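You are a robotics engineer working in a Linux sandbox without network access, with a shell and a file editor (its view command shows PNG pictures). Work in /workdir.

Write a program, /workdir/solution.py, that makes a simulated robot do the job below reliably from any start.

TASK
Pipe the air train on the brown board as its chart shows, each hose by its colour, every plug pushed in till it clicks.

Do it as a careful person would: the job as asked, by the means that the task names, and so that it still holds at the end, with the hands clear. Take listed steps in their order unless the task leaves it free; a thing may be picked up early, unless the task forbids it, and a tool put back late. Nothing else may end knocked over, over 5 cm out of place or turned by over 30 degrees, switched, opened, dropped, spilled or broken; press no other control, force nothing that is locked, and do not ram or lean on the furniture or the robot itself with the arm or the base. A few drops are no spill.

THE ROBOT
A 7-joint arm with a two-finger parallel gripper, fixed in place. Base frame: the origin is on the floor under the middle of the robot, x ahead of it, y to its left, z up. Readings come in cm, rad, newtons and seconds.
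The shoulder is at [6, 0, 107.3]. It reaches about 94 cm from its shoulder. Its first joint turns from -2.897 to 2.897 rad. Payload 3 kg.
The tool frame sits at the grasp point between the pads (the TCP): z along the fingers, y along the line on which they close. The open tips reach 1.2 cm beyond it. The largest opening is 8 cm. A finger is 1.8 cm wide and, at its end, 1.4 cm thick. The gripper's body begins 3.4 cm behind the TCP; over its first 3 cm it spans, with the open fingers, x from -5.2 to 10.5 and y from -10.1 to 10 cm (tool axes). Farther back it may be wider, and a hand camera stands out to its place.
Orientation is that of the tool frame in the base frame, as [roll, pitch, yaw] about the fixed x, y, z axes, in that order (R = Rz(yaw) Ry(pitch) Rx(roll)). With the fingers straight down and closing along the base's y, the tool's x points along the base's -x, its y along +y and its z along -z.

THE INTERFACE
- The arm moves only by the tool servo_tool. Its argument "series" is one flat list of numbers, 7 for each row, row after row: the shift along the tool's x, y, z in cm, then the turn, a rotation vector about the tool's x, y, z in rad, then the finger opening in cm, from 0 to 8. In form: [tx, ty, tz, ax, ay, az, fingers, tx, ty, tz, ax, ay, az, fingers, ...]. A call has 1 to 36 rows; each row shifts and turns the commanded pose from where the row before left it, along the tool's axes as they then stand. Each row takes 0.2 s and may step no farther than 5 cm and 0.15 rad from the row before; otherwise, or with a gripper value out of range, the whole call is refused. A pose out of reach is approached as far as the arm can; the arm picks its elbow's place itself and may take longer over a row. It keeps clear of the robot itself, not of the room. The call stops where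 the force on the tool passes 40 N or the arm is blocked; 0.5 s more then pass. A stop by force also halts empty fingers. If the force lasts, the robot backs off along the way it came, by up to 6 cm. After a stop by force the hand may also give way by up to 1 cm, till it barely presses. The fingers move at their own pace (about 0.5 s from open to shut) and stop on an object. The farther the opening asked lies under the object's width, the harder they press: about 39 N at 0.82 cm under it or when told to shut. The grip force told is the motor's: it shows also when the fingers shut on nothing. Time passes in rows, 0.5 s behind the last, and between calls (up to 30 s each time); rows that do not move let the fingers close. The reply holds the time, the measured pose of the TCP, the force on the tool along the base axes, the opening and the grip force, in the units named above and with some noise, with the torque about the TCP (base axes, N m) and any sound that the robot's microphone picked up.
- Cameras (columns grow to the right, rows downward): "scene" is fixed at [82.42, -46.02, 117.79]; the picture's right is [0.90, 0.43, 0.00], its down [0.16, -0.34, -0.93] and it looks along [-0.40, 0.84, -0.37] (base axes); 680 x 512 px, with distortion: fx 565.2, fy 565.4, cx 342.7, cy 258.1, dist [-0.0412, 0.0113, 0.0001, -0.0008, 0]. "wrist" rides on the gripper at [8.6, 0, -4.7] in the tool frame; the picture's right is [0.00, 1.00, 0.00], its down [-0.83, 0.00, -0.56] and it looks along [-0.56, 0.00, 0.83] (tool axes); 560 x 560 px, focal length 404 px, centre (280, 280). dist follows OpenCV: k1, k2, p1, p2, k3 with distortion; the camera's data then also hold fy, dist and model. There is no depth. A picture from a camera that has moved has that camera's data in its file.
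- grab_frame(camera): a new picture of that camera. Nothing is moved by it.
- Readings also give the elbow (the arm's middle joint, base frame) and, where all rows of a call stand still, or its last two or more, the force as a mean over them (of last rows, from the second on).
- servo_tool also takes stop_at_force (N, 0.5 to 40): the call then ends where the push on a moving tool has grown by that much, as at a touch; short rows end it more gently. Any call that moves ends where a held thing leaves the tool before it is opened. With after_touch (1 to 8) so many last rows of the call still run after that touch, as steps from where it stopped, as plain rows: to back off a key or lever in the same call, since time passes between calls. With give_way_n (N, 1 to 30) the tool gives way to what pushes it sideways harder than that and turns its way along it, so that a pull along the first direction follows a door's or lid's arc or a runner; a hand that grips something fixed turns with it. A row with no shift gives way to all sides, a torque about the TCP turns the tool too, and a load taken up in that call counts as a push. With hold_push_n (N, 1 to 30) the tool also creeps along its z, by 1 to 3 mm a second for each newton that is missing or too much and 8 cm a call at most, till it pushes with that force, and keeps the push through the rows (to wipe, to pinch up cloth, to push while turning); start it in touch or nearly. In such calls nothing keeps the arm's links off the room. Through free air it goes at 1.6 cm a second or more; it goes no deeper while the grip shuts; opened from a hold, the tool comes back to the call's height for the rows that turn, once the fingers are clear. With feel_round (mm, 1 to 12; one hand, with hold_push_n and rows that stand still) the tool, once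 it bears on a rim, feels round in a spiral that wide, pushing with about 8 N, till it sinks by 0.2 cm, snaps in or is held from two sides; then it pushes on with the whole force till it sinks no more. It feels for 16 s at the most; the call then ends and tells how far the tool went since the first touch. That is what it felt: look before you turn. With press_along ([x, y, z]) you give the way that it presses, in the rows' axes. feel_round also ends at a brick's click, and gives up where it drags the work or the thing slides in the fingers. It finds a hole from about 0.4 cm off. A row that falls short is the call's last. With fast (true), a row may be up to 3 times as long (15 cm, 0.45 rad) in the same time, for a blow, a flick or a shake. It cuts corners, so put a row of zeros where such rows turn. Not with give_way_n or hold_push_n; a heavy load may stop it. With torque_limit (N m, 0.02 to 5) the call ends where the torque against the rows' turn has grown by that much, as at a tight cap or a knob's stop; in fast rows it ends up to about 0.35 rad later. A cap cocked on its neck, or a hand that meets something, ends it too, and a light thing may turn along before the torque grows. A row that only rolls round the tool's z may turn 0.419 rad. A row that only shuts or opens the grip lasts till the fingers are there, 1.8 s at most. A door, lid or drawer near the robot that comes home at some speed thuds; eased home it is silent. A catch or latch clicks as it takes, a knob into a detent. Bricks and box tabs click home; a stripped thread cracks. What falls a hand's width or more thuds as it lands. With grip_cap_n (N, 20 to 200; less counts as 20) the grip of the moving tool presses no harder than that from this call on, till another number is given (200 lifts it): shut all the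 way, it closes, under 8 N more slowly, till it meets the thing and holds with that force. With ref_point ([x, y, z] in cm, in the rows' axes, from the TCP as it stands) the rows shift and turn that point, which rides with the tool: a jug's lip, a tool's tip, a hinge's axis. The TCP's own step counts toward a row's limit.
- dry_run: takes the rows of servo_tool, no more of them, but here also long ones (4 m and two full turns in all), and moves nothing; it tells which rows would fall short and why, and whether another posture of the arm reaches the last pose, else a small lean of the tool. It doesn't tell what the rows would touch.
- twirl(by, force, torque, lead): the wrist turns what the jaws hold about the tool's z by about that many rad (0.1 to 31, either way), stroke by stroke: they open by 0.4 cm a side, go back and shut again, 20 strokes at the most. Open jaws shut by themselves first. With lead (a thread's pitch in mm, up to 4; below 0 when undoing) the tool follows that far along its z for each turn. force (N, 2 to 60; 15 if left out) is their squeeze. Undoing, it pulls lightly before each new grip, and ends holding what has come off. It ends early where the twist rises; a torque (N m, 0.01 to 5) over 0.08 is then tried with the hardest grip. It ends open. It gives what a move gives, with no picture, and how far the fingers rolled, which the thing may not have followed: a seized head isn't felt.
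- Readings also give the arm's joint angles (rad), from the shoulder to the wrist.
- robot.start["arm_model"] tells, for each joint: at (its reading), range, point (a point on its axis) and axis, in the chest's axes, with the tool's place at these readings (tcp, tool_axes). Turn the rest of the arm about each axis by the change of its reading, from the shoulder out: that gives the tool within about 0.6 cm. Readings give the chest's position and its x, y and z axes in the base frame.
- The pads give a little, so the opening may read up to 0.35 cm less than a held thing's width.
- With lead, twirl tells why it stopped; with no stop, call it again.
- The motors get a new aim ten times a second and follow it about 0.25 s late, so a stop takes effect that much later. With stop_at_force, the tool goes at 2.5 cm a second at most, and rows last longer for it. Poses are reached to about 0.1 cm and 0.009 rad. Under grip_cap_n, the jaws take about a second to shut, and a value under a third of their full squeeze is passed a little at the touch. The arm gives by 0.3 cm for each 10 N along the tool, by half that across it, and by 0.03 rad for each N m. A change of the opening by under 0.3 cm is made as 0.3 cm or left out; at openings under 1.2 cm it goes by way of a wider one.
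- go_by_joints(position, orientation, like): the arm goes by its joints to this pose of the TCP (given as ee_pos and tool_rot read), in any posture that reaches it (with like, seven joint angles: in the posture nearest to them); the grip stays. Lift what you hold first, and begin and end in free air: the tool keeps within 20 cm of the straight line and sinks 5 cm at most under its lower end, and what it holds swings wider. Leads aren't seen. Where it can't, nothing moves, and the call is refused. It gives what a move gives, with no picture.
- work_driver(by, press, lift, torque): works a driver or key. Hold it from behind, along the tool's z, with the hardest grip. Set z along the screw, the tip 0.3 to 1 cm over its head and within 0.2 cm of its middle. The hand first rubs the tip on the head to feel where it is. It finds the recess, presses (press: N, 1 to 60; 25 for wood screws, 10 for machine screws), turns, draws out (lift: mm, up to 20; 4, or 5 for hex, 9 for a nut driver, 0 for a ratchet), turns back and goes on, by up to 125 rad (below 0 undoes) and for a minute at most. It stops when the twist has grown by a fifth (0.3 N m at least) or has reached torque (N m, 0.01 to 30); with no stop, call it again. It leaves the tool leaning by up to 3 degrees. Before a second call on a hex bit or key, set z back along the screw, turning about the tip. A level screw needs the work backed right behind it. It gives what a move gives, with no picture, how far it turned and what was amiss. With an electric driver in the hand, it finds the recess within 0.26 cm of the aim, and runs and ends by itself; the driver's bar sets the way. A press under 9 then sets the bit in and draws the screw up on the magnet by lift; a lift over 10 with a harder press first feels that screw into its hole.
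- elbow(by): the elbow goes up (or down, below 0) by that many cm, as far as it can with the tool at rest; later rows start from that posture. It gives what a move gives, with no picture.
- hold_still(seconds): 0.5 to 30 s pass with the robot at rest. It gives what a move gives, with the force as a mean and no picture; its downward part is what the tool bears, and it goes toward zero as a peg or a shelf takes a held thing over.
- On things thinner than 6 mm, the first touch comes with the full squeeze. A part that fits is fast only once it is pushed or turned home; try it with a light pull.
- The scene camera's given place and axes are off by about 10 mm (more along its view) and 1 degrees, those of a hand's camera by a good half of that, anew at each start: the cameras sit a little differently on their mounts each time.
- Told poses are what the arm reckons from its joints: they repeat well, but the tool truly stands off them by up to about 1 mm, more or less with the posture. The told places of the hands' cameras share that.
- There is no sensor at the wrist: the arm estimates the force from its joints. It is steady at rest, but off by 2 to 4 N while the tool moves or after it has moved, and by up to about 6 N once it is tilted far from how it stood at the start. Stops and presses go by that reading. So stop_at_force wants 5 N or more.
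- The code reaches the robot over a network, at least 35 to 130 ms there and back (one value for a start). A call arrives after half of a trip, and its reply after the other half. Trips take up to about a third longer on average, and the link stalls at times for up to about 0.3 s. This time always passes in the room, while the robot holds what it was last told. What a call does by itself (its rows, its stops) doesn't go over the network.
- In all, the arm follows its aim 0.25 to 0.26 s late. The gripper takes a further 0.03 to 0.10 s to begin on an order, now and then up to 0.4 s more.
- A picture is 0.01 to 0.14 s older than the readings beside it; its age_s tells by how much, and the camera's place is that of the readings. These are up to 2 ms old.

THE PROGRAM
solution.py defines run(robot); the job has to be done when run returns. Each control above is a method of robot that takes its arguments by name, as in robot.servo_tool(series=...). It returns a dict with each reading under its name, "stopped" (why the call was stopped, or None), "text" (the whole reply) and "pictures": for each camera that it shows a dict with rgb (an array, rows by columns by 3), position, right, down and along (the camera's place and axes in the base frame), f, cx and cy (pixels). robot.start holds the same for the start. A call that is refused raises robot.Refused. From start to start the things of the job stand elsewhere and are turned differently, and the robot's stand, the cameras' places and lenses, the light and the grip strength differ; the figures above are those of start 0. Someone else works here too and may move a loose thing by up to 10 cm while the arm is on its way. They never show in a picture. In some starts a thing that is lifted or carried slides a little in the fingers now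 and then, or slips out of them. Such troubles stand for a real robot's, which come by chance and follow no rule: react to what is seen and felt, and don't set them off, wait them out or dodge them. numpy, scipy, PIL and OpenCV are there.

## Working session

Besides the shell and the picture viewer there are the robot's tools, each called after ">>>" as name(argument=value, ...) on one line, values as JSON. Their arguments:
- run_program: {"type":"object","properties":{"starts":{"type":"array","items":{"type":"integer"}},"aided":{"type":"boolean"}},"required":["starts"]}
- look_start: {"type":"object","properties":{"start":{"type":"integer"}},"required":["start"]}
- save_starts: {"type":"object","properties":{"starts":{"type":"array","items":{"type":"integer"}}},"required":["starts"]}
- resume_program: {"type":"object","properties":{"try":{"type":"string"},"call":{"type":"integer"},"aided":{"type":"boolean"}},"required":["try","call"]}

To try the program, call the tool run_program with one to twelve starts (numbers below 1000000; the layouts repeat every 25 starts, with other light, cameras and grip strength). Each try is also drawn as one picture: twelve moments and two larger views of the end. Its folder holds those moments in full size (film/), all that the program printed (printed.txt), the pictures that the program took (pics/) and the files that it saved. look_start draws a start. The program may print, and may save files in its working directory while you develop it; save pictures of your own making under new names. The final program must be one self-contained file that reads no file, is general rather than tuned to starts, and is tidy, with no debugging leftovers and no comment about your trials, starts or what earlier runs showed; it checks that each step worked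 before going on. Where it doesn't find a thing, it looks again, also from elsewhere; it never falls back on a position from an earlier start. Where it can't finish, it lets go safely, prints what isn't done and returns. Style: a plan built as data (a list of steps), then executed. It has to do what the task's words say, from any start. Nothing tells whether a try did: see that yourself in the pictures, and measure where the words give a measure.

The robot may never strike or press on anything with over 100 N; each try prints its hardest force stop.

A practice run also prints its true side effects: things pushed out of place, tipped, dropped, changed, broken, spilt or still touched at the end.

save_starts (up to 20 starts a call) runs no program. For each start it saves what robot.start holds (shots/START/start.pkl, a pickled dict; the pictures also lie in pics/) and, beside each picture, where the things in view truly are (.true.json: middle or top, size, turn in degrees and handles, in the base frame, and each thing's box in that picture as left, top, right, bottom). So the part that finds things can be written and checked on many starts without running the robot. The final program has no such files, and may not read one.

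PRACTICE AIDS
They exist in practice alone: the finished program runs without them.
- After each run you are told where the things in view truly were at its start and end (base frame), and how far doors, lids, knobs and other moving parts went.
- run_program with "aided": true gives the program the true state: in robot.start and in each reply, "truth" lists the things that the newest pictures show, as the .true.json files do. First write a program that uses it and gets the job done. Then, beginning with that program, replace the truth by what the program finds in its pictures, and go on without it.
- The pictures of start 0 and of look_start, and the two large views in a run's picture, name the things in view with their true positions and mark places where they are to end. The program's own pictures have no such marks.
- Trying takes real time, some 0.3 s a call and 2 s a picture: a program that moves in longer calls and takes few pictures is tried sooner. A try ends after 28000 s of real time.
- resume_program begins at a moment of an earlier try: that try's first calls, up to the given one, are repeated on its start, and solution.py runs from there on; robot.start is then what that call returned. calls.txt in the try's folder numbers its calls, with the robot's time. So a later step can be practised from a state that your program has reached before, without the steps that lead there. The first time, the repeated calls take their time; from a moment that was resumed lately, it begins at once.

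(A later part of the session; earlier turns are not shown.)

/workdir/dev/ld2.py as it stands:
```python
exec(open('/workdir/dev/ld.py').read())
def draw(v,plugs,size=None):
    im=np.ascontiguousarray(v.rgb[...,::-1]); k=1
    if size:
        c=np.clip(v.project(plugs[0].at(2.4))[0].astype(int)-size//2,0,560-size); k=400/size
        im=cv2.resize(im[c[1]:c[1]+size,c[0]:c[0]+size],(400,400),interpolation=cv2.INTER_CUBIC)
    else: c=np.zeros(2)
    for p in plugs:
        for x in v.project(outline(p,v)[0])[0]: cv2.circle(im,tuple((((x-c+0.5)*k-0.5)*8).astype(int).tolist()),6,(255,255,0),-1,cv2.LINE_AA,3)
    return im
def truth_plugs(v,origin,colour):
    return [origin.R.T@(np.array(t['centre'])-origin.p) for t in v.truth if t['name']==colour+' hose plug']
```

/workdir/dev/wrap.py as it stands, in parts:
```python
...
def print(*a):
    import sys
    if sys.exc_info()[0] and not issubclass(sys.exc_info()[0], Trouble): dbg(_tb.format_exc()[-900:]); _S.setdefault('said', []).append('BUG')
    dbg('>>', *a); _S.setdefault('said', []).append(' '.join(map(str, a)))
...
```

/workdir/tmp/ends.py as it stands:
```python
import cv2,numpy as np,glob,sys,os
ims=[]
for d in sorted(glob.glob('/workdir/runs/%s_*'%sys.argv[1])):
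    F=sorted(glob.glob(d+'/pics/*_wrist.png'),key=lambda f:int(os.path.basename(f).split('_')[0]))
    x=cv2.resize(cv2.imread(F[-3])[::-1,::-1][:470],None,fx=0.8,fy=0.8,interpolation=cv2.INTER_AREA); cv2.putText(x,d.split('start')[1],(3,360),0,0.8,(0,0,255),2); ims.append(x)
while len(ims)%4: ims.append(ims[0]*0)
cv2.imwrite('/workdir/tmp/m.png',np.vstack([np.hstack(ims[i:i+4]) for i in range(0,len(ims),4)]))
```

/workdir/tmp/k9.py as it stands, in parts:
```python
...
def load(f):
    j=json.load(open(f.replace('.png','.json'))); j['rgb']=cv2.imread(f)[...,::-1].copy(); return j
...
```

```bash
cd /workdir && cat dev/src/f_arm.py; cat dev/src/c_world.py
```

```text
# ---------------------------------------------------------------- moving

SAME = Pose(np.zeros(3), np.eye(3))
# The forearm as balls: how far back from the wrist, how far out along the wrist's axis, and the radius.
FOREARM = np.array([(0, 0, 5.5), (0, 7.5, 5.7), (9, 9, 3.7), (16, 7, 3.7), (22, 0, 6.5), (30, 0, 6.5)])

# A joint path, how far the arm keeps from everything along it, and its cost.
Route = namedtuple("Route", "Q room cost")


def rest_of(keys, here):
    """Of the key poses between the first and the last, those that still lie ahead."""
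    apart = [np.linalg.norm(np.linspace(a.p, b.p, 9) - here.p, axis=1).min() for a, b in zip(keys, keys[1:])]
    return keys[1 + np.argmin(apart):-1]


class Arm:
    """The robot, with all poses in one working frame: first its base's, then the board's."""

    def __init__(self, robot):
        self.robot, self.reading = robot, robot.start
        self.mount, self.camera_offsets = SAME, []
        self.opening = 8.0
        self.arches, self.sounds = {}, ""
        self.work_in(SAME)

    def work_in(self, origin):
        self.origin, self.kinematics = origin, Kinematics(self.robot.start, origin)
        self.solids = np.array([(-150, 150, -150, 150, 0, TABLE + 12)]) if origin is SAME else SOLIDS

    @property
    def pose(self):
        told = Pose(np.array(self.reading["ee_pos"]), Rot.from_euler("xyz", self.reading["tool_rot"]).as_matrix())
        return compose(inverse(self.origin), told)

    @property
    def joints(self):
        return np.array(self.reading["joint angles"])

    @property
    def width(self):
        return self.reading["opening"]

    def order(self, control, **arguments):
        """Calls one of the robot's controls, and keeps its readings and what was heard."""
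        self.reading = getattr(self.robot, control)(**arguments)
        self.sounds += "".join(line for line in self.reading["text"].splitlines() if line.startswith("heard"))

    def servo(self, rows, **options):
        """Runs rows of shifts and turns; true if nothing stopped them."""
        for first in range(0, len(rows), 36):
            series = [float(x) for row in rows[first:first + 36] for x in (*row, self.opening)]
            self.order("servo_tool", series=series, **options)
            if self.reading["stopped"]:
                return False
        return True

    def line(self, poses, step=2.0, **options):
        """Moves the tool straight from pose to pose; true if nothing stopped it."""
        rows, at = [], self.pose
        for goal in poses:
            for pose in between(at, goal, step, 0.1):
                shift = compose(inverse(at), pose)
                rows.append([*shift.p, *Rot.from_matrix(shift.R).as_rotvec()])
                at = pose
        return self.servo(rows, **options)

    def grip(self, opening):
        if opening != self.opening:
            self.opening = opening
            self.servo([np.zeros(6)])

    def view(self):
        self.order("hold_still", seconds=0.6)
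        picture = self.robot.grab_frame(camera="wrist")["pictures"]["wrist"]
        told = compose(inverse(self.origin), told_pose(picture))
        self.camera_offsets.append(compose(inverse(told), self.pose))
        offset = Pose(np.median([x.p for x in self.camera_offsets], 0),
                      Rot.from_matrix([x.R for x in self.camera_offsets]).mean().as_matrix())
        return View(picture, compose(told, self.mount), compose(told, offset), self.width)

    def arch_boxes(self, but=None, height=99):
        """Boxes round the hoses that stand up from the board, up to that height."""
        return [np.c_[np.r_[line.min(0)[:2] - 1.5, 0], np.minimum(line.max(0) + 1.5, [99, 99, height])].ravel()
                for colour, line in self.arches.items() if colour != but]

    def link_room(self, Q, boxes):
        """For each posture, how far wrist and elbow keep from the workplace, and the forearm from these boxes too."""
        p, R, P, A = self.kinematics.forward(Q)
        wrist = p[:, None] - np.array([[13.5], [22]]) * R[:, None, :, 2]
        forearm = P[:, 5:6] - FOREARM[:, :1] * A[:, 4:5] + FOREARM[:, 1:2] * A[:, 5:6]
        return np.c_[gap(wrist, self.solids) - 5.5, gap(P[:, 3], self.solids) - 8.5,
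                     gap(forearm, np.vstack([self.solids, *boxes])) - FOREARM[:, 2]].min(1)

    def path_room(self, Q, hand, boxes):
        """For each posture, how far arm and hand keep from the workplace and these boxes; None if not far enough.

        Near its ends, a path may be as tight as they are.
        """
        p, R, _, _ = self.kinematics.forward(Q)
        room = np.minimum(gap(placed(hand, p, R), np.vstack([self.solids, *boxes])).min(1), self.link_room(Q, boxes))
        along = np.r_[0, np.cumsum(np.linalg.norm(np.diff(p, axis=0), axis=1))]
        needed = np.minimum(room[0] + 0.1 * along, room[-1] + 0.1 * (along[-1] - along)) - 0.3
        return room if (room >= np.minimum(needed, 1.2)).all() else None

    def is_free(self, q):
        """Whether a posture keeps clear of the joints' stops, the workplace and the plugs that stand in it."""
        return self.kinematics.margin(q) > 0.12 and self.link_room(q, self.arch_boxes(height=16)) > 0.5

    def postures(self, pose):
        return list(filter(self.is_free, self.kinematics.postures(pose))) if self.kinematics.may_reach(pose) else []

    def entries(self, before, pose):
        """Free postures at the first pose from which the tool can go straight on to the second."""
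        found = [self.kinematics.nudged(q, before) for q in self.postures(pose)]
        return [q for q in found if self.is_free(q) and np.linalg.norm(self.kinematics.forward(q)[0] - before.p) < 0.1]

    def paths(self, first, keys, lasts, steady):
        """Joint paths through the key poses, the cheapest first: each with its cost and how far the tool turns off."""
        poses = [pose for a, b in zip(keys, keys[1:]) for pose in between(a, b, 4.0, 0.2)]
        found = []
        for last in lasts:
            count = max(1, int(np.abs(last - first).max() / 0.25 / len(poses)))
            fine = [x for a, b in zip([keys[0]] + poses, poses) for x in between(a, b, 4.0 / count, 0.2 / count)]
            Q, cost = self.kinematics.follow(fine, first, last, steady)
            off = Rot.from_matrix(self.kinematics.forward(Q)[1] @ np.array([x.R.T for x in fine]))
            found.append((np.vstack([first, Q]), cost, off.magnitude().max()))
        return sorted(found, key=lambda path: path[1])

    def route(self, first, ways, lasts, load=(), hose=None):
        """The first way of key poses on which the arm is clear of all but the hose that it holds, or None.

        A held hose is kept steady if it can be, and never twisted if its other end is fast.
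        Where no way is clear, the arm may brush the standing hoses.
        """
        hand, brushing = np.vstack([hand_points(1.5 if hose else self.opening), *load]), None
        for rank, (steady, keys) in enumerate(product([True, False] if hose else [False], ways)):
            for Q, cost, off in self.paths(first, keys, lasts, steady):
                if cost > 400 or np.abs(np.diff(Q, axis=0)).max() > 1.2 or (hose in self.arches and off > 1.2):
                    continue
                if (room := self.path_room(Q, hand, self.arch_boxes(hose))) is not None:
                    return Route(Q, room, cost + 15 * rank)
                if not brushing and (room := self.path_room(Q, hand, self.arch_boxes(hose, 15))) is not None:
                    brushing = Route(Q, room, cost + 200)
        return brushing

    def entries_for(self, grasp, ways, hose, load=()):
        """Postures before a grasp from which the hose can be carried on by one of the ways, the best first."""
        lasts = self.postures(ways[0][-1])[:4]
        routes = [(q, self.route(self.kinematics.nudged(q, ways[0][0]), ways, lasts, load, hose))
                  for q in self.entries(grasp.before, grasp.pose)[:6 * bool(lasts)]]
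        return [q for q, _ in sorted((x for x in routes if x[1]), key=lambda x: x[1].cost)]

    def detours(self, goal):
        """Ways to the goal: straight, then ever farther round by the front and over the top."""
        yield []
        if self.solids is SOLIDS:
            for front, height in [(-13, 14), (-17, 22), (99, 24), (-22, 34), (99, 44)]:
                yield [Pose(np.array([p[0], min(p[1], front), max(p[2], height)]), R) for p, R in (self.pose, goal)]

    def travel(self, goal, ways=None, postures=None, load=(), hose=None):
        """Goes to the goal by the joints, through the poses of one of the ways."""
        lasts = (postures or self.postures(goal))[:8]
        for _ in range(7):
            keyed = [[self.pose, *way, goal] for way in ways or self.detours(goal)]
            if not (route := self.route(self.joints, keyed, lasts, load, hose)):
                break
            if self._follow(route.Q, goal, np.clip(route.room - 0.8, 0.4, 2.0 if hose else 4.0)):
                return
            ways = ways and [rest_of(keys, self.pose) for keys in keyed]
        raise NoWay("the arm finds no clear way to its next pose")

    def _follow(self, Q, goal, leeway):
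        """Runs a joint path in a few straight pieces that stray no more than leeway; false if the arm left it."""
        p, R, _, _ = self.kinematics.forward(Q)
        poses = [*map(Pose, p[:-1], R[:-1]), goal]
        corners = np.array([[0, -10, -4], [0, 10, -4], [10, 0, -5], [0, 0, 2.0]])
        planned, i = placed(corners, p, R), 0
        while i < len(Q) - 1:
            j = i + 1
            while j + 1 < len(Q) and np.abs(Q[j + 1] - Q[i]).max() < 1.3:
                straight = placed(corners, *self.kinematics.forward(np.linspace(Q[i], Q[j + 1], j + 2 - i))[:2])
                if (np.linalg.norm(straight - planned[i:j + 2], axis=2).max(1) > leeway[i:j + 2]).any():
                    break
                j += 1
            # With the upper arm upright, the robot may settle in quite another posture.
            while i + 1 < j < len(Q) - 1 and abs(Q[j, 1]) < 0.06:
                j -= 1
            while j > i and not self._go(poses[j], Q[j]):
                j = (i + j) // 2
            if j == i:
                j += 1
                self.line([poses[j]], step=1.5, stop_at_force=15)
            if self.reading["stopped"]:
                raise Trouble(f"a move ended early ({self.reading['stopped']})")
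            if np.abs(self.joints - Q[j]).max() > 0.6 or np.linalg.norm(self.pose.p - poses[j].p) > 1:
                return False
            i = j
        return True

    def _go(self, pose, posture):
        """One move by the joints; false if the robot refuses it."""
        p, R = compose(self.origin, pose)
        with suppress(self.robot.Refused):
            self.order("go_by_joints", position=p.tolist(), orientation=Rot.from_matrix(R).as_euler("xyz").tolist(),
                       like=posture.tolist())
            return True
        return False


# ---------------------------------------------------------------- the workplace, in the board's frame

# Socket faces: place along the row, and height over the table.
SOCKETS = {name: np.array([s, 0.0, z]) for name, s, z in [
    ("FLOW IN", 0.0, 9.6), ("FLOW OUT", 3.8, 9.6), ("DRYER IN", 8.6, 11.1), ("DRYER OUT", 12.4, 11.1),
    ("TRAP IN", 17.2, 9.1), ("TRAP OUT", 21.0, 9.1), ("FOAM IN", 25.8, 11.1), ("FOAM OUT", 29.6, 11.1),
    ("METER IN", 36.3, 9.1)]}
PUMP_OUTLET = np.array([-9.0, -1.5, 6.5])

# Boxes as s, d and z ranges.
HEADS = [(s - 3.6, s + 3.6, -3.2, 1.65, z - 2.2, z)
         for s, z in [(1.9, 9.6), (10.5, 11.1), (19.1, 9.1), (27.7, 11.1), (36.3, 9.1)]]
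OPAQUE = HEADS + [(32.9, 39.7, -3.2, 1.65, 0, 7), (-10.4, -3.5, -3.9, 2.9, 0, 6), (0.0, 3.8, -2.3, 1.5, 0, 7.4)]
COLUMNS = [(s - r * wide, s + r * wide, -0.7 - r * deep, -0.7 + r * deep, 0, top) for s in (10.5, 19.1, 27.7)
           for r, top in [(1.85, 9), (2.85, 1.9)] for wide, deep in [(1, 0.4), (0.75, 0.75), (0.4, 1)]]
BOARD = (-11.5, 41.0, -5.5, 4.5, 0, 1.2)
CHART_STAND = (-18.0, 46.0, 7.0, 35.0, 0, 27.0)
TABLE_TOP = (-42.0, 76.0, -20.5, 30.0, -5.0, 0.0)
WALL = (-99.0, -44.0, -150.0, 99.0, -74.0, 150.0)
# The table comes first.
SOLIDS = np.array([(-99, 150, -20.5, 99, -20, 0), BOARD, CHART_STAND, WALL, *OPAQUE, *COLUMNS], float)

# A plug along its axis, from the tip: brass pin, eight-sided body, conical sleeve.
PIN_END, BODY_END, SLEEVE_END = 1.4, 3.75, 4.8
PIN_RADIUS, BODY_RADIUS, HOSE_RADIUS = 0.275, 0.775, 0.32
# A hose's length, and its bending stiffness over a plug's weight.
HOSE_LENGTH, HOSE_STIFFNESS = 37, 85.0
# With one plug upright, the hose stands as an arch, and its other plug hangs about this far aside and lower.
HANG_ASIDE, HANG_LOWER = 5.8, 6.5


class Plug(namedtuple("Plug", "tip axis")):
    """A plug's tip, and the way that it points."""

    def at(self, back):
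        return self.tip - np.multiply.outer(back, self.axis)

    def moved(self, pose):
        return Plug(pose.p + pose.R @ self.tip, pose.R @ self.axis)

    def overlaps(self, other):
        spine, body = self.at(np.linspace(0.5, 4.5, 9)), other.at(np.linspace(1.9, 3.3, 4))
        return np.linalg.norm(spine[:, None] - body, axis=2).min() < 0.8


def heading(yaw):
    """The level direction that is turned left by yaw from straight away from the robot."""
    return np.array([-np.sin(yaw), np.cos(yaw), 0.0])


def gap(points, boxes):
    """Distance of each point from the nearest box; below zero inside one."""
    sides = np.reshape(boxes, (-1, 3, 2)).transpose(1, 2, 0)
    out = [np.maximum(low - x[..., None], x[..., None] - high)
           for x, (low, high) in zip(np.moveaxis(points, -1, 0), sides)]
    return (np.sqrt(sum(np.maximum(x, 0) ** 2 for x in out)) + np.minimum(np.max(out, 0), 0)).min(-1)


def inland(points):
    """How far each point lies from the table's front and side edges."""
    s, d = points[..., 0], points[..., 1]
    return np.min([s - TABLE_TOP[0], TABLE_TOP[1] - s, d - TABLE_TOP[2]], 0)


def lattice(box, step):
    """Points that fill a box, no farther apart than step."""
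    sides = [np.linspace(a, b, int(np.ceil((b - a) / step)) + 1) for a, b in np.reshape(box, (3, 2))]
    return np.stack(np.meshgrid(*sides, indexing="ij"), -1).reshape(-1, 3)


def arch(a, b):
    """Points along a hose that stands on two upright plugs."""
    rise, t = (HOSE_LENGTH - 0.6 * np.linalg.norm(b - a)) / 1.55 * UP, np.linspace(0, 1, 30)[:, None]
    return (1 - t) ** 3 * a + 3 * t * (1 - t) * ((1 - t) * a + t * b + rise) + t ** 3 * b


@lru_cache
def wires(boxes, step):
    """Points along the edges of the boxes."""
    points = [(lattice(box, step), np.reshape(box, (3, 2))) for box in boxes]
    return np.vstack([x[np.isclose(x[..., None], ends).any(2).sum(1) > 1] for x, ends in points])


def placed(points, p, R):
    """Points given in the tool's axes, for one pose or for many."""
    return np.asarray(p)[..., None, :] + points @ np.swapaxes(R, -1, -2)


def clearance(boxes, step, p, R, solids):
    """How far boxes of the hand keep from the solids, with the tool at one place or several; 2 cm at the most."""
    points, sides = placed(wires(boxes, step), p, R).reshape(-1, 3), np.reshape(solids, (-1, 3, 2))
    sides = sides[((sides[..., 0] < points.max(0) + 2) & (sides[..., 1] > points.min(0) - 2)).all(1)]
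    if not len(sides):
        return 2.0
    corners = sides[:, range(3), list(product((0, 1), repeat=3))].reshape(-1, 1, 3)
    return min(2.0, gap(points, sides).min(), gap((corners - p) @ R, boxes).min())


def finger_boxes(opening):
    """The two fingers in the tool's axes."""
    return tuple((-0.9, 0.9, *sorted([side * opening / 2, side * (opening / 2 + thick)]), z0, z1)
                 for side in (-1, 1) for thick, z0, z1 in [(1.4, -0.6, 1.2), (2.0, -1.5, -0.6), (2.55, -3.4, -1.5)])


# The gripper's body, the camera on its stalk, and the wrist.
PALM_BOXES = ((-2.0, 2.0, -10.1, 10.1, -7.0, -3.4), (-3.1, 3.1, -10.1, 10.1, -10.0, -7.0),
              (-5.2, -2.7, -1.6, 1.6, -8.3, -4.6), (3.0, 7.2, -1.0, 1.0, -9.5, -7.5),
              (7.2, 9.8, -1.5, 1.5, -7.8, -4.9), (9.8, 10.5, -1.5, 1.5, -7.5, -6.0))
WRIST_BOX = (-5.0, 5.0, -5.0, 5.0, -25.0, -10.0)


def hand_points(opening):
    return wires((*finger_boxes(opening), *PALM_BOXES, WRIST_BOX), 2.6)


def lowest_tip(pose, opening):
    return placed(wires(finger_boxes(opening), 9), *pose)[:, 2].min()
```

```bash
cd /workdir && cat > tmp/stops.py <<'E'
import pickle,sys,numpy as np
for r in sys.argv[1:]:
    L=pickle.load(open(f'runs/{r}/log.pkl','rb'))
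    print('==',r,type(L),len(L))
    print(type(L[1]), L[1].keys() if isinstance(L[1],dict) else [type(x) for x in L[1]])
E
python tmp/stops.py 042_start407; sed -n 80,92p runs/042_start407/calls.txt; sed -n 596,612p runs/042_start407/calls.txt; cat runs/041_start403/printed.txt; ls runs/041_start403
```

```text
== 042_start407 <class 'dict'> 4
80 140.2 s go_by_joints
81 142.6 s go_by_joints
82 144.3 s go_by_joints
83 145.9 s go_by_joints
84 147.5 s go_by_joints
85 148.8 s go_by_joints
86 150.1 s go_by_joints
87 151.1 s go_by_joints
88 154.2 s servo_tool
89 155.2 s servo_tool
90 156.9 s servo_tool
91 158.1 s servo_tool
92 160.3 s go_by_joints
596 884.1 s servo_tool
597 885.1 s servo_tool
598 886.9 s servo_tool
599 888.3 s servo_tool
600 890.2 s servo_tool
601 891.4 s go_by_joints
602 893.7 s servo_tool
603 895.5 s servo_tool
604 896.5 s servo_tool
605 898.3 s servo_tool
606 900.1 s servo_tool
607 901.2 s servo_tool
608 904.6 s servo_tool
609 905.8 s servo_tool
610 907.6 s go_by_joints
611 908.6 s go_by_joints
612 909.8 s hold_still
red plug clicked into FOAM IN
pipe the red hose: the open hand stopped short of its grasp
red plug clicked into FLOW OUT
yellow plug clicked into FOAM OUT
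yellow plug clicked into TRAP IN
green plug clicked into METER IN
green plug clicked into TRAP OUT
blue plug clicked into DRYER OUT
blue plug clicked into FLOW IN
black plug clicked into DRYER IN
all nine plugs are in
calls.txt
film
film.png
pics
printed.txt
solution.pyTraceback (most recent call last):
  File "/workdir/tmp/stops.py", line 5, in <module>
    print(type(L[1]), L[1].keys() if isinstance(L[1],dict) else [type(x) for x in L[1]])
               ~^^^
KeyError: 1
```

```bash
cd /workdir && cat dev/rp.py | head -60; python - <<'E'
import pickle
L=pickle.load(open('runs/042_start407/log.pkl','rb'))
for k,v in L.items():
    print(k,type(v),len(v) if hasattr(v,'__len__') else '')
E
```

```text
# replay helper: R=Run('runs/016_start0'); R.view(k); job,seen=R.job(event_index)
exec(open('/workdir/dev/ld2.py').read())
import os
class FakeRobot:
    class Refused(Exception): pass
    def __init__(s,start): s.start=start
class Run:
    def __init__(s,d):
        if not d.startswith('/'): d='/workdir/runs/'+d.replace('runs/','')
        s.d=d; s.log=pickle.load(open(d+'/log.pkl','rb')); s.files=sorted([f for f in glob.glob(d+'/pics/*_wrist.png') if not os.path.basename(f).startswith('000')],key=lambda f:int(os.path.basename(f).split('_')[0]))
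        s.start=s.log.get('start') or pickle.load(open('/workdir/shots/%d/start.pkl'%(int(d.split('start')[1])%25),'rb'))
    def view(s,k):
        x=s.log['views'][k]; v=View(dict(rgb=cv2.imread(s.files[k])[...,::-1].copy(),f=x['f'],cx=280.,cy=280.),Pose(*x['camera']),Pose(*x['tool']),x['opening']); v.index=k; v.truth=x['truth']; v.origin=Pose(*x['origin']); return v
    def sights(s): return [e for e in s.log['events'] if e[0]=='sight']
    def mk(s,st):
        j=Job(FakeRobot(s.start)); j.arm.work_in(Pose(*st['origin'])); j.seated=set(st['seated']); j.hanging.update(st['hanging']); j.awkward.update(st.get('awkward2',{})); j.tried.update({c:[Move(getattr(j,k),Handle(p,*[0]*5),0,0,0) for k,p in x] for c,x in (st.get('tried2') or {c:[(['slides','lifts'][i%2],p) for i,p in enumerate(x)] for c,x in st.get('tried',{}).items()}).items()}); j.arm.arches={'black':PUMP_OUTLET+[[-1,0,3],[-3,0,4]],**st['arches']}; j.under=st['under']
        j.ends={c:[End(p and Plug(*p),l) for p,l in es] for c,es in st['ends'].items()}
        j.arm.mount=Pose(*st['mount']); j.arm.reading=dict(s.start,**st['reading']); j.arm.opening=st['opening']
        return j
    def located(s,v0):
        "job as after the locate whose first view is v0"
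        e=[e for e in s.log['events'] if e[0]=='located' and e[2] and e[2][0]==v0][0]
        return s.mk(e[3]),e[1],[s.view(k) for k in e[2]]
    def sighted(s,v0):
        e=[e for e in s.sights() if e[2] and e[2][0]==v0][0]
        return s.mk(e[4]),e[1],[s.view(k) for k in e[2]],e[3]
    def mont(s,ks,out='/workdir/tmp/m.png',cols=4,scale=0.6): mont([s.files[k] for k in ks],out,cols,scale)

class SimRobot:
    "kinematic stand-in: joints follow orders"
    class Refused(Exception): pass
    def __init__(s,start,q,verbose=True):
        s.start=start; s.k=Kinematics(start,SAME); s.q=np.array(q,float); s.w=8.; s.verbose=verbose; s.moves=[]
        p,R,_,_=s.k.forward(s.q); s.pose=Pose(p[0],R[0])
    def ik(s,pose):
        for _ in range(15):
            e,J=s.k._miss(s.q[None],pose.p,pose.R); w=np.array([1,1,1,30,30,30.]); e,J=e[0,:6]*w,J[0,:6]*w[:,None]
            s.q=np.clip(s.q-np.linalg.solve(J.T@J+np.eye(7),J.T@e),s.k.low,s.k.high)
        s.pose=pose
    def reply(s): return {'ee_pos':s.pose.p,'tool_rot':Rot.from_matrix(s.pose.R).as_euler('xyz'),'joint angles':s.q.copy(),'opening':s.w,'stopped':None,'text':''}
    def go_by_joints(s,position,orientation,like):
        s.moves.append((s.q.copy(),np.array(like)))
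        s.q=np.array(like); s.ik(Pose(np.array(position),Rot.from_euler('xyz',orientation).as_matrix()))
        if s.verbose: print('   go',s.q.round(2),np.round(position,1))
        return s.reply()
    def servo_tool(s,series,**k):
        for r in np.reshape(series,(-1,7)): s.ik(compose(s.pose,Pose(r[:3],turn(r[3:6])))); s.w=max(r[6],1.38)
        return s.reply()
    def hold_still(s,seconds): return s.reply()
def simulate(j,start,verbose=True):
    j.arm.robot=SimRobot(start,j.arm.joints,verbose); j.arm.reading=j.arm.robot.reply(); return j.arm.robot
views <class 'list'> 111
events <class 'list'> 78
joints <class 'list'> 229
start <class 'dict'> 14
```

>>> run_program(starts=[512,513,514,515,516,517,518,519,520,521,522,523], aided=false)

```text
start 512: the program ran to its end; ended at 855 s after 590 calls; force stops 0; side effects: none; picture: runs/043_start512/film.png
truly, at the start (base frame, cm): blue air hose middle [79.8, 28.2, 74.6]; blue hose plug middle [80.1, 17.0, 75.5], turned 110.0 degrees; blue hose plug middle [74.0, 19.2, 74.9], turned 51.0 degrees; red air hose middle [35.3, 47.5, 74.4]; red hose plug middle [44.7, 40.3, 74.7], turned 34.0 degrees; red hose plug middle [40.6, 37.7, 74.7], turned 33.0 degrees; yellow air hose middle [64.3, 21.2, 74.4]; yellow hose plug middle [54.1, 27.3, 74.7], turned -140.0 degrees; yellow hose plug middle [57.9, 30.3, 74.7], turned -140.0 degrees; green air hose middle [82.3, 15.8, 74.4]; green hose plug middle [83.2, 4.2, 74.7], turned -12.0 degrees; green hose plug middle [78.2, 5.2, 74.7], turned -24.0 degrees; black air hose middle [33.6, 67.8, 76.9]; black hose plug middle [21.1, 63.9, 74.7], turned -59.0 degrees
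truly, at the end (base frame, cm): blue air hose middle [49.9, 49.8, 96.3]; blue hose plug middle [45.8, 54.0, 84.6], turned -144.0 degrees; blue hose plug middle [54.6, 45.3, 86.1], turned -135.0 degrees; red air hose middle [57.0, 44.3, 94.6]; red hose plug middle [48.5, 51.3, 84.6], turned -4.0 degrees; red hose plug middle [64.0, 35.8, 86.1], turned -4.0 degrees; yellow air hose middle [61.8, 38.5, 95.9]; yellow hose plug middle [66.7, 33.1, 86.1], turned 92.0 degrees; yellow hose plug middle [58.0, 41.8, 84.1], turned 95.0 degrees; green air hose middle [67.0, 34.9, 93.8]; green hose plug middle [60.7, 39.1, 84.1], turned -49.0 degrees; green hose plug middle [71.5, 28.4, 84.1], turned 47.0 degrees; black air hose middle [44.6, 56.1, 92.7]; black hose plug middle [51.9, 48.0, 86.1], turned 31.0 degrees
red plug clicked into FOAM IN
red plug clicked into FLOW OUT
yellow plug clicked into FOAM OUT
yellow plug clicked into TRAP IN
pipe the blue hose: the open hand stopped short of its grasp
blue plug clicked into FLOW IN
blue plug clicked into DRYER OUT
green plug clicked into METER IN
green plug clicked into TRAP OUT
black plug clicked into DRYER IN
all nine plugs are in

start 513: the program ran to its end; ended at 852 s after 572 calls; force stops 0; side effects: none; picture: runs/043_start513/film.png
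truly, at the start (base frame, cm): blue air hose middle [76.6, -33.8, 74.5]; blue hose plug middle [64.4, -35.0, 74.8], turned -7.0 degrees; blue hose plug middle [66.6, -28.6, 74.7], turned -78.0 degrees; red air hose middle [54.6, 14.9, 74.4]; red hose plug middle [57.4, 3.4, 74.7], turned -4.0 degrees; red hose plug middle [52.6, 4.0, 74.7], turned -5.0 degrees; yellow air hose middle [50.3, -14.5, 74.4]; yellow hose plug middle [47.7, -2.9, 74.7], turned 174.0 degrees; yellow hose plug middle [52.6, -3.6, 74.7], turned 173.0 degrees; green air hose middle [65.2, -35.0, 74.4]; green hose plug middle [55.9, -42.3, 74.7], turned -75.0 degrees; green hose plug middle [54.4, -37.7, 74.7], turned -71.0 degrees; black air hose middle [66.0, 35.2, 76.9]; black hose plug middle [54.2, 43.2, 74.7], turned -109.0 degrees
truly, at the end (base frame, cm): blue air hose middle [65.8, 10.7, 96.2]; blue hose plug middle [65.6, 3.4, 86.1], turned 46.0 degrees; blue hose plug middle [65.6, 15.8, 84.6], turned 34.0 degrees; red air hose middle [66.9, 0.9, 94.5]; red hose plug middle [65.6, 12.0, 84.6], turned -58.0 degrees; red hose plug middle [65.6, -10.0, 86.1], turned -53.0 degrees; yellow air hose middle [65.8, -6.5, 95.9]; yellow hose plug middle [65.6, -13.8, 86.1], turned 49.0 degrees; yellow hose plug middle [65.6, -1.4, 84.1], turned 49.0 degrees; green air hose middle [66.3, -12.4, 94.7]; green hose plug middle [65.6, -20.5, 84.1], turned 46.0 degrees; green hose plug middle [65.6, -5.2, 84.1], turned 42.0 degrees; black air hose middle [65.6, 18.6, 92.9]; black hose plug middle [65.6, 7.3, 86.1], turned 2.0 degrees
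red plug clicked into FOAM IN
red plug clicked into FLOW OUT
yellow plug clicked into FOAM OUT
yellow plug clicked into TRAP IN
blue plug clicked into DRYER OUT
blue plug clicked into FLOW IN
green plug clicked into METER IN
green plug clicked into TRAP OUT
black plug clicked into DRYER IN
all nine plugs are in

start 514: the program ran to its end; ended at 889 s after 614 calls; force stops 0; side effects: none; picture: runs/043_start514/film.png
truly, at the start (base frame, cm): blue air hose middle [67.8, 23.3, 74.7]; blue hose plug middle [62.4, 12.7, 74.8], turned 142.0 degrees; blue hose plug middle [58.8, 16.7, 74.8], turned 139.0 degrees; red air hose middle [20.7, 40.4, 74.4]; red hose plug middle [32.0, 36.7, 74.7], turned 54.0 degrees; red hose plug middle [28.9, 32.9, 74.7], turned 53.0 degrees; yellow air hose middle [45.5, 24.3, 74.4]; yellow hose plug middle [34.5, 28.8, 74.7], turned -130.0 degrees; yellow hose plug middle [37.8, 32.3, 74.7], turned -131.0 degrees; green air hose middle [75.9, 27.9, 74.5]; green hose plug middle [77.6, 15.9, 74.7], turned -16.0 degrees; green hose plug middle [70.9, 17.8, 74.8], turned 77.0 degrees; black air hose middle [18.2, 66.6, 76.9]; black hose plug middle [6.4, 60.3, 74.7], turned -53.0 degrees
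truly, at the end (base frame, cm): blue air hose middle [35.8, 49.7, 96.3]; blue hose plug middle [31.7, 54.0, 84.6], turned -135.0 degrees; blue hose plug middle [40.4, 45.3, 86.1], turned -67.0 degrees; red air hose middle [42.4, 44.6, 95.1]; red hose plug middle [49.9, 35.8, 86.1], turned 94.0 degrees; red hose plug middle [34.4, 51.3, 84.6], turned 80.0 degrees; yellow air hose middle [47.5, 38.4, 95.9]; yellow hose plug middle [52.6, 33.1, 86.1], turned 94.0 degrees; yellow hose plug middle [43.8, 41.8, 84.1], turned 95.0 degrees; green air hose middle [52.1, 34.6, 94.7]; green hose plug middle [57.3, 28.4, 84.1], turned 93.0 degrees; green hose plug middle [46.5, 39.2, 84.1], turned 88.0 degrees; black air hose middle [28.8, 55.4, 92.9]; black hose plug middle [37.7, 48.0, 86.1], turned 50.0 degrees
red plug clicked into FOAM IN
red plug clicked into FLOW OUT
yellow plug clicked into FOAM OUT
yellow plug clicked into TRAP IN
green plug clicked into METER IN
green plug clicked into TRAP OUT
pipe the blue hose: the fingers closed to 1.15 cm
blue plug clicked into FLOW IN
blue plug clicked into DRYER OUT
black plug clicked into DRYER IN
all nine plugs are in

start 515: the program ran to its end; ended at 1098 s after 735 calls; force stops 0; side effects: none; picture: runs/043_start515/film.png
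truly, at the start (base frame, cm): blue air hose middle [77.9, 18.0, 74.4]; blue hose plug middle [69.1, 10.1, 74.7], turned -66.0 degrees; blue hose plug middle [67.3, 14.6, 74.7], turned -68.0 degrees; red air hose middle [28.0, 45.3, 74.4]; red hose plug middle [38.7, 40.1, 74.7], turned 46.0 degrees; red hose plug middle [35.1, 36.8, 74.7], turned 45.0 degrees; yellow air hose middle [57.6, 15.0, 74.4]; yellow hose plug middle [48.7, 22.8, 74.7], turned -149.0 degrees; yellow hose plug middle [52.9, 25.1, 74.7], turned -150.0 degrees; green air hose middle [83.3, 8.0, 74.4]; green hose plug middle [76.7, -1.9, 74.7], turned -52.0 degrees; green hose plug middle [73.8, 2.1, 74.7], turned -53.0 degrees; black air hose middle [27.0, 64.0, 77.0]; black hose plug middle [12.2, 60.6, 74.7], turned -63.0 degrees; air train chart middle [61.1, 58.5, 87.3], turned -51.0 degrees
truly, at the end (base frame, cm): blue air hose middle [46.1, 47.2, 96.0]; blue hose plug middle [51.0, 41.7, 86.1], turned 138.0 degrees; blue hose plug middle [42.3, 50.5, 84.6], turned 129.0 degrees; red air hose middle [54.4, 41.3, 94.1]; red hose plug middle [45.0, 47.8, 84.6], turned -6.0 degrees; red hose plug middle [60.5, 32.3, 86.1], turned -3.0 degrees; yellow air hose middle [58.3, 35.0, 95.9]; yellow hose plug middle [63.2, 29.6, 86.1], turned 93.0 degrees; yellow hose plug middle [54.5, 38.3, 84.1], turned 94.0 degrees; green air hose middle [62.8, 31.5, 94.4]; green hose plug middle [68.0, 24.8, 84.1], turned 93.0 degrees; green hose plug middle [57.1, 35.6, 84.1], turned 78.0 degrees; black air hose middle [39.4, 52.1, 92.9]; black hose plug middle [48.3, 44.4, 86.1], turned 51.0 degrees
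red plug clicked into FOAM IN
red plug clicked into FLOW OUT
yellow plug clicked into FOAM OUT
yellow plug clicked into TRAP IN
green plug clicked into METER IN
green plug clicked into TRAP OUT
blue plug clicked into DRYER OUT
blue plug clicked into DRYER OUT
blue plug clicked into DRYER OUT
blue plug clicked into FLOW IN
black plug clicked into DRYER IN
all nine plugs are in

start 516: the program ran to its end; ended at 925 s after 654 calls; force stops 0; side effects: none; picture: runs/043_start516/film.png
truly, at the start (base frame, cm): blue air hose middle [71.4, 12.2, 74.4]; blue hose plug middle [64.2, 2.8, 74.7], turned -55.0 degrees; blue hose plug middle [61.6, 6.9, 74.7], turned -57.0 degrees; red air hose middle [17.9, 36.9, 74.4]; red hose plug middle [29.7, 35.7, 74.7], turned 66.0 degrees; red hose plug middle [27.5, 31.4, 74.7], turned 66.0 degrees; yellow air hose middle [41.5, 19.2, 74.4]; yellow hose plug middle [31.4, 25.4, 74.7], turned -140.0 degrees; yellow hose plug middle [35.3, 28.4, 74.7], turned -140.0 degrees; green air hose middle [78.8, 7.3, 74.4]; green hose plug middle [75.1, -3.9, 74.7], turned -36.0 degrees; green hose plug middle [71.3, -0.9, 74.7], turned -37.0 degrees; black air hose middle [23.8, 58.3, 76.9]; black hose plug middle [11.5, 56.7, 74.7], turned -53.0 degrees
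truly, at the end (base frame, cm): blue air hose middle [39.6, 40.5, 96.1]; blue hose plug middle [44.0, 34.6, 86.1], turned 110.0 degrees; blue hose plug middle [35.2, 43.4, 84.6], turned 75.0 degrees; red air hose middle [46.2, 34.3, 95.0]; red hose plug middle [53.4, 25.2, 86.1], turned 96.0 degrees; red hose plug middle [37.9, 40.7, 84.6], turned 68.0 degrees; yellow air hose middle [51.0, 27.8, 95.9]; yellow hose plug middle [56.1, 22.5, 86.1], turned 93.0 degrees; yellow hose plug middle [47.4, 31.3, 84.1], turned 99.0 degrees; green air hose middle [55.5, 23.8, 94.7]; green hose plug middle [60.9, 17.8, 84.1], turned 97.0 degrees; green hose plug middle [50.1, 28.6, 84.1], turned 86.0 degrees; black air hose middle [34.2, 45.7, 92.6]; black hose plug middle [41.3, 37.4, 86.1], turned 51.0 degrees
red plug clicked into FOAM IN
red plug clicked into FLOW OUT
yellow plug clicked into FOAM OUT
yellow plug clicked into TRAP IN
green plug clicked into METER IN
green plug clicked into TRAP OUT
blue plug clicked into DRYER OUT
blue plug clicked into DRYER OUT
blue plug clicked into FLOW IN
black plug clicked into DRYER IN
all nine plugs are in

start 517: the program ran to its end; ended at 1113 s after 746 calls; force stops 0; side effects: none; picture: runs/043_start517/film.png
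truly, at the start (base frame, cm): blue air hose middle [59.1, 18.6, 74.4]; blue hose plug middle [52.9, 8.5, 74.7], turned -50.0 degrees; blue hose plug middle [50.5, 11.8, 74.7], turned -47.0 degrees; red air hose middle [20.3, 46.2, 74.4]; red hose plug middle [28.2, 37.0, 74.7], turned 5.0 degrees; red hose plug middle [23.4, 36.2, 74.7], turned 10.0 degrees; yellow air hose middle [44.0, 16.3, 74.4]; yellow hose plug middle [34.4, 22.1, 74.7], turned -142.0 degrees; yellow hose plug middle [38.2, 25.1, 74.7], turned -138.0 degrees; green air hose middle [68.7, 13.3, 74.4]; green hose plug middle [67.2, 1.5, 74.7], turned -26.0 degrees; green hose plug middle [62.9, 3.8, 74.7], turned -27.0 degrees; black air hose middle [15.8, 65.5, 76.9]; black hose plug middle [2.5, 64.4, 74.7], turned -56.0 degrees; air train chart middle [52.8, 63.0, 87.3], turned -31.0 degrees
truly, at the end (base frame, cm): blue air hose middle [32.7, 47.8, 96.1]; blue hose plug middle [36.9, 41.7, 86.1], turned 102.0 degrees; blue hose plug middle [28.1, 50.5, 84.6], turned 71.0 degrees; red air hose middle [39.8, 41.2, 94.1]; red hose plug middle [30.9, 47.8, 84.6], turned 15.0 degrees; red hose plug middle [46.4, 32.3, 86.1], turned 12.0 degrees; yellow air hose middle [44.3, 34.7, 95.6]; yellow hose plug middle [49.1, 29.6, 86.1], turned 94.0 degrees; yellow hose plug middle [40.3, 38.3, 84.1], turned 95.0 degrees; green air hose middle [48.2, 30.6, 94.7]; green hose plug middle [53.8, 24.8, 84.1], turned 94.0 degrees; green hose plug middle [43.0, 35.6, 84.1], turned 90.0 degrees; black air hose middle [27.1, 52.9, 92.7]; black hose plug middle [34.2, 44.4, 86.1], turned 47.0 degrees
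red plug clicked into FOAM IN
red plug clicked into FLOW OUT
yellow plug clicked into FOAM OUT
yellow plug clicked into TRAP IN
green plug clicked into METER IN
pipe the green hose: the green plug is no longer where it was
green plug clicked into TRAP OUT
blue plug clicked into DRYER OUT
blue plug clicked into DRYER OUT
pipe the blue hose: the fingers closed to 0.00 cm
blue plug clicked into FLOW IN
black plug clicked into DRYER IN
all nine plugs are in

start 518: the program ran to its end; ended at 951 s after 652 calls; force stops 0; side effects: none; picture: runs/043_start518/film.png
truly, at the start (base frame, cm): blue air hose middle [84.2, 18.1, 74.4]; blue hose plug middle [82.8, 6.5, 74.7], turned -27.0 degrees; blue hose plug middle [78.4, 8.5, 74.7], turned -32.0 degrees; red air hose middle [35.2, 40.5, 74.4]; red hose plug middle [44.9, 33.7, 74.7], turned 37.0 degrees; red hose plug middle [40.9, 31.0, 74.7], turned 36.0 degrees; yellow air hose middle [64.0, 14.2, 74.4]; yellow hose plug middle [52.4, 16.4, 74.7], turned -121.0 degrees; yellow hose plug middle [54.9, 20.6, 74.7], turned -124.0 degrees; green air hose middle [85.7, 2.0, 74.4]; green hose plug middle [74.9, -2.8, 74.7], turned -85.0 degrees; green hose plug middle [74.6, 2.0, 74.7], turned -85.0 degrees; black air hose middle [37.9, 56.9, 76.9]; black hose plug middle [26.4, 52.3, 74.7], turned -54.0 degrees
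truly, at the end (base frame, cm): blue air hose middle [53.8, 40.1, 96.2]; blue hose plug middle [58.1, 34.6, 86.1], turned 94.0 degrees; blue hose plug middle [49.4, 43.4, 84.6], turned 89.0 degrees; red air hose middle [61.5, 34.1, 94.2]; red hose plug middle [52.1, 40.7, 84.6], turned -15.0 degrees; red hose plug middle [67.6, 25.2, 86.1], turned -5.0 degrees; yellow air hose middle [65.3, 27.8, 95.6]; yellow hose plug middle [70.3, 22.5, 86.1], turned 140.0 degrees; yellow hose plug middle [61.5, 31.2, 84.1], turned 144.0 degrees; green air hose middle [69.6, 24.0, 94.1]; green hose plug middle [75.0, 17.8, 84.1], turned 93.0 degrees; green hose plug middle [64.2, 28.6, 84.1], turned 75.0 degrees; black air hose middle [48.5, 45.7, 92.5]; black hose plug middle [55.4, 37.4, 86.1], turned 49.0 degrees
red plug clicked into FOAM IN
red plug clicked into FLOW OUT
yellow plug clicked into FOAM OUT
yellow plug clicked into FOAM OUT
yellow plug clicked into TRAP IN
green plug clicked into METER IN
green plug clicked into TRAP OUT
blue plug clicked into DRYER OUT
blue plug clicked into FLOW IN
black plug clicked into DRYER IN
all nine plugs are in

start 519: the program ran to its end; ended at 1463 s after 983 calls; force stops 0; side effects: none; picture: runs/043_start519/film.png
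truly, at the start (base frame, cm): blue air hose middle [65.2, -52.7, 74.4]; blue hose plug middle [56.1, -45.3, 74.7], turned 144.0 degrees; blue hose plug middle [58.2, -44.6, 74.7], turned -136.0 degrees; red air hose middle [55.2, 2.0, 74.4]; red hose plug middle [54.7, -9.9, 74.7], turned -20.0 degrees; red hose plug middle [50.2, -8.0, 74.7], turned -22.0 degrees; yellow air hose middle [55.7, -29.7, 74.4]; yellow hose plug middle [51.9, -18.5, 74.7], turned -180.0 degrees; yellow hose plug middle [56.8, -18.7, 74.7], turned 179.0 degrees; green air hose middle [59.6, -53.5, 75.0]; green hose plug middle [51.3, -61.0, 74.9], turned 51.0 degrees; green hose plug middle [50.2, -58.5, 74.8], turned -128.0 degrees; black air hose middle [67.5, 18.8, 76.9]; black hose plug middle [56.8, 26.1, 74.7], turned -109.0 degrees
truly, at the end (base frame, cm): blue air hose middle [66.7, -4.3, 96.1]; blue hose plug middle [65.6, -11.5, 86.1], turned 47.0 degrees; blue hose plug middle [65.6, 0.8, 84.6], turned 42.0 degrees; red air hose middle [67.1, -14.1, 94.9]; red hose plug middle [65.6, -25.0, 86.1], turned -40.0 degrees; red hose plug middle [65.6, -3.0, 84.6], turned -45.0 degrees; yellow air hose middle [65.7, -21.3, 95.9]; yellow hose plug middle [65.6, -28.7, 86.1], turned 47.0 degrees; yellow hose plug middle [65.6, -16.4, 84.1], turned 51.0 degrees; green air hose middle [66.0, -27.4, 94.1]; green hose plug middle [65.6, -35.5, 84.1], turned 91.0 degrees; green hose plug middle [65.6, -20.2, 84.1], turned 69.0 degrees; black air hose middle [66.6, 3.2, 92.6]; black hose plug middle [65.6, -7.7, 86.1], turned 5.0 degrees
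red plug clicked into FLOW OUT
red plug clicked into FOAM IN
yellow plug clicked into FOAM OUT
yellow plug clicked into TRAP IN
green plug clicked into METER IN
green plug clicked into METER IN
green plug clicked into METER IN
green plug clicked into METER IN
green plug clicked into METER IN
pipe the green hose: its second plug stays out of the hand's reach
green plug clicked into METER IN
green plug clicked into METER IN
green plug clicked into TRAP OUT
blue plug clicked into DRYER OUT
blue plug clicked into FLOW IN
black plug clicked into DRYER IN
all nine plugs are in

start 520: the program ran to its end; ended at 921 s after 616 calls; force stops 0; side effects: none; picture: runs/043_start520/film.png
truly, at the start (base frame, cm): blue air hose middle [75.4, 16.8, 74.4]; blue hose plug middle [69.3, 6.6, 74.7], turned -49.0 degrees; blue hose plug middle [66.3, 10.5, 74.7], turned -51.0 degrees; red air hose middle [24.6, 34.4, 74.4]; red hose plug middle [35.0, 28.8, 74.7], turned 44.0 degrees; red hose plug middle [31.4, 25.6, 74.7], turned 42.0 degrees; yellow air hose middle [46.1, 8.9, 74.4]; yellow hose plug middle [37.2, 16.8, 74.7], turned -150.0 degrees; yellow hose plug middle [41.6, 19.0, 74.7], turned -151.0 degrees; green air hose middle [79.4, 8.5, 74.4]; green hose plug middle [75.6, -2.8, 74.7], turned -37.0 degrees; green hose plug middle [71.8, 0.4, 74.7], turned -38.0 degrees; black air hose middle [21.9, 57.9, 77.0]; black hose plug middle [8.6, 55.4, 74.7], turned -54.0 degrees
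truly, at the end (base frame, cm): blue air hose middle [39.7, 40.5, 96.1]; blue hose plug middle [44.0, 34.6, 86.1], turned 95.0 degrees; blue hose plug middle [35.2, 43.4, 84.6], turned 81.0 degrees; red air hose middle [47.3, 34.1, 94.0]; red hose plug middle [37.9, 40.7, 84.6], turned 13.0 degrees; red hose plug middle [53.5, 25.2, 86.1], turned -5.0 degrees; yellow air hose middle [51.1, 27.9, 95.9]; yellow hose plug middle [56.1, 22.5, 86.1], turned 94.0 degrees; yellow hose plug middle [47.4, 31.3, 84.1], turned 92.0 degrees; green air hose middle [55.7, 24.4, 94.4]; green hose plug middle [60.9, 17.8, 84.1], turned 95.0 degrees; green hose plug middle [50.0, 28.5, 84.1], turned 85.0 degrees; black air hose middle [34.0, 45.7, 92.8]; black hose plug middle [41.2, 37.4, 86.1], turned 47.0 degrees
red plug clicked into FOAM IN
red plug clicked into FLOW OUT
yellow plug clicked into FOAM OUT
yellow plug clicked into TRAP IN
green plug clicked into METER IN
green plug clicked into TRAP OUT
blue plug clicked into DRYER OUT
blue plug clicked into FLOW IN
black plug clicked into DRYER IN
all nine plugs are in

start 521: the program ran to its end; ended at 1071 s after 740 calls; force stops 0; side effects: none; picture: runs/043_start521/film.png
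truly, at the start (base frame, cm): blue air hose middle [67.1, -36.4, 74.4]; blue hose plug middle [55.6, -38.0, 74.7], turned -101.0 degrees; blue hose plug middle [56.3, -36.1, 74.7], turned -87.0 degrees; red air hose middle [58.8, 14.2, 74.4]; red hose plug middle [60.4, 2.4, 74.7], turned -10.0 degrees; red hose plug middle [55.6, 3.5, 74.7], turned -12.0 degrees; yellow air hose middle [60.1, -26.5, 74.4]; yellow hose plug middle [55.5, -15.5, 74.7], turned 179.0 degrees; yellow hose plug middle [60.4, -15.5, 74.7], turned -174.0 degrees; green air hose middle [71.4, -43.7, 74.4]; green hose plug middle [62.1, -51.0, 74.7], turned -71.0 degrees; green hose plug middle [60.7, -46.4, 74.7], turned -71.0 degrees; black air hose middle [70.5, 31.0, 77.0]; black hose plug middle [58.6, 39.6, 74.7], turned -108.0 degrees
truly, at the end (base frame, cm): blue air hose middle [71.6, 5.7, 96.1]; blue hose plug middle [70.6, -1.6, 86.1], turned 49.0 degrees; blue hose plug middle [70.6, 10.8, 84.6], turned 42.0 degrees; red air hose middle [72.5, -4.2, 94.8]; red hose plug middle [70.6, -15.0, 86.1], turned -40.0 degrees; red hose plug middle [70.6, 7.0, 84.6], turned -47.0 degrees; yellow air hose middle [70.8, -11.7, 96.0]; yellow hose plug middle [70.6, -18.8, 86.1], turned 51.0 degrees; yellow hose plug middle [70.6, -6.4, 84.1], turned 10.0 degrees; green air hose middle [71.4, -16.9, 94.2]; green hose plug middle [70.6, -25.5, 84.1], turned 50.0 degrees; green hose plug middle [70.5, -10.2, 84.1], turned 32.0 degrees; black air hose middle [70.9, 13.5, 92.9]; black hose plug middle [70.6, 2.2, 86.1], turned -4.0 degrees
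red plug clicked into FLOW OUT
red plug clicked into FOAM IN
yellow plug clicked into FOAM OUT
yellow plug clicked into FOAM OUT
yellow plug clicked into FOAM OUT
yellow plug clicked into FOAM OUT
yellow plug clicked into FOAM OUT
pipe the yellow hose: its second plug stays out of the hand's reach
yellow plug clicked into FOAM OUT
yellow plug clicked into TRAP IN
green plug clicked into METER IN
green plug clicked into TRAP OUT
blue plug clicked into DRYER OUT
blue plug clicked into FLOW IN
black plug clicked into DRYER IN
all nine plugs are in

start 522: the program ran to its end; ended at 890 s after 608 calls; force stops 0; side effects: none; picture: runs/043_start522/film.png
truly, at the start (base frame, cm): blue air hose middle [73.7, 26.3, 74.4]; blue hose plug middle [66.4, 17.2, 74.7], turned -55.0 degrees; blue hose plug middle [65.3, 19.5, 74.7], turned -46.0 degrees; red air hose middle [21.5, 48.3, 74.4]; red hose plug middle [30.3, 40.3, 74.7], turned 30.0 degrees; red hose plug middle [26.0, 38.1, 74.7], turned 29.0 degrees; yellow air hose middle [43.2, 25.1, 74.4]; yellow hose plug middle [32.3, 29.6, 74.7], turned -131.0 degrees; yellow hose plug middle [35.6, 33.2, 74.7], turned -132.0 degrees; green air hose middle [73.4, 13.9, 74.4]; green hose plug middle [70.5, 2.4, 74.7], turned -31.0 degrees; green hose plug middle [66.5, 5.2, 74.7], turned -36.0 degrees; black air hose middle [22.3, 63.9, 76.9]; black hose plug middle [10.2, 58.9, 74.7], turned -52.0 degrees
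truly, at the end (base frame, cm): blue air hose middle [39.3, 47.4, 96.2]; blue hose plug middle [44.0, 41.7, 86.1], turned 98.0 degrees; blue hose plug middle [35.2, 50.5, 84.6], turned 88.0 degrees; red air hose middle [47.4, 41.3, 94.1]; red hose plug middle [37.9, 47.8, 84.6], turned 1.0 degrees; red hose plug middle [53.5, 32.3, 86.1], turned 4.0 degrees; yellow air hose middle [51.0, 34.9, 95.9]; yellow hose plug middle [56.1, 29.6, 86.1], turned 94.0 degrees; yellow hose plug middle [47.4, 38.3, 84.1], turned 100.0 degrees; green air hose middle [55.7, 31.4, 94.3]; green hose plug middle [60.9, 24.8, 84.1], turned 95.0 degrees; green hose plug middle [50.0, 35.6, 84.1], turned 67.0 degrees; black air hose middle [33.8, 52.7, 92.8]; black hose plug middle [41.3, 44.4, 86.1], turned 50.0 degrees
red plug clicked into FOAM IN
red plug clicked into FLOW OUT
yellow plug clicked into FOAM OUT
yellow plug clicked into TRAP IN
green plug clicked into METER IN
green plug clicked into TRAP OUT
blue plug clicked into DRYER OUT
blue plug clicked into FLOW IN
black plug clicked into DRYER IN
all nine plugs are in

start 523: the program ran to its end; ended at 978 s after 665 calls; force stops 0; side effects: none; picture: runs/043_start523/film.png
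truly, at the start (base frame, cm): blue air hose middle [80.9, 19.8, 74.4]; blue hose plug middle [70.1, 14.8, 74.7], turned -83.0 degrees; blue hose plug middle [69.8, 19.6, 74.7], turned -85.0 degrees; red air hose middle [22.5, 38.3, 74.4]; red hose plug middle [34.0, 35.2, 74.7], turned 57.0 degrees; red hose plug middle [31.1, 31.3, 74.7], turned 58.0 degrees; yellow air hose middle [55.0, 12.8, 74.4]; yellow hose plug middle [45.9, 20.5, 74.7], turned -149.0 degrees; yellow hose plug middle [50.2, 22.8, 74.7], turned -149.0 degrees; green air hose middle [84.6, 9.9, 74.4]; green hose plug middle [75.4, 2.4, 74.7], turned -69.0 degrees; green hose plug middle [73.9, 7.0, 74.7], turned -69.0 degrees; black air hose middle [22.4, 65.7, 77.0]; black hose plug middle [9.0, 64.7, 74.7], turned -55.0 degrees; air train chart middle [73.8, 49.0, 87.3], turned -36.0 degrees
truly, at the end (base frame, cm): blue air hose middle [40.2, 47.8, 96.0]; blue hose plug middle [44.0, 41.7, 86.1], turned 94.0 degrees; blue hose plug middle [35.2, 50.5, 84.6], turned 91.0 degrees; red air hose middle [47.3, 41.5, 94.5]; red hose plug middle [53.5, 32.2, 86.1], turned 94.0 degrees; red hose plug middle [37.9, 47.8, 84.6], turned 77.0 degrees; yellow air hose middle [50.9, 34.8, 95.7]; yellow hose plug middle [56.1, 29.6, 86.1], turned 134.0 degrees; yellow hose plug middle [47.4, 38.3, 84.1], turned 132.0 degrees; green air hose middle [55.5, 31.6, 94.1]; green hose plug middle [60.9, 24.8, 84.1], turned 95.0 degrees; green hose plug middle [50.0, 35.6, 84.1], turned 65.0 degrees; black air hose middle [34.3, 52.8, 92.7]; black hose plug middle [41.3, 44.4, 86.1], turned 49.0 degrees
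red plug clicked into FOAM IN
red plug clicked into FLOW OUT
yellow plug clicked into FOAM OUT
yellow plug clicked into FOAM OUT
yellow plug clicked into TRAP IN
green plug clicked into METER IN
green plug clicked into TRAP OUT
blue plug clicked into DRYER OUT
blue plug clicked into FLOW IN
black plug clicked into DRYER IN
all nine plugs are in
```

```bash
cd /workdir && python tmp/ends.py 043 && ls -la tmp/m.png
```

```text
-rw-r--r-- 1 agent agent 3423655 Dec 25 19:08 tmp/m.png
```

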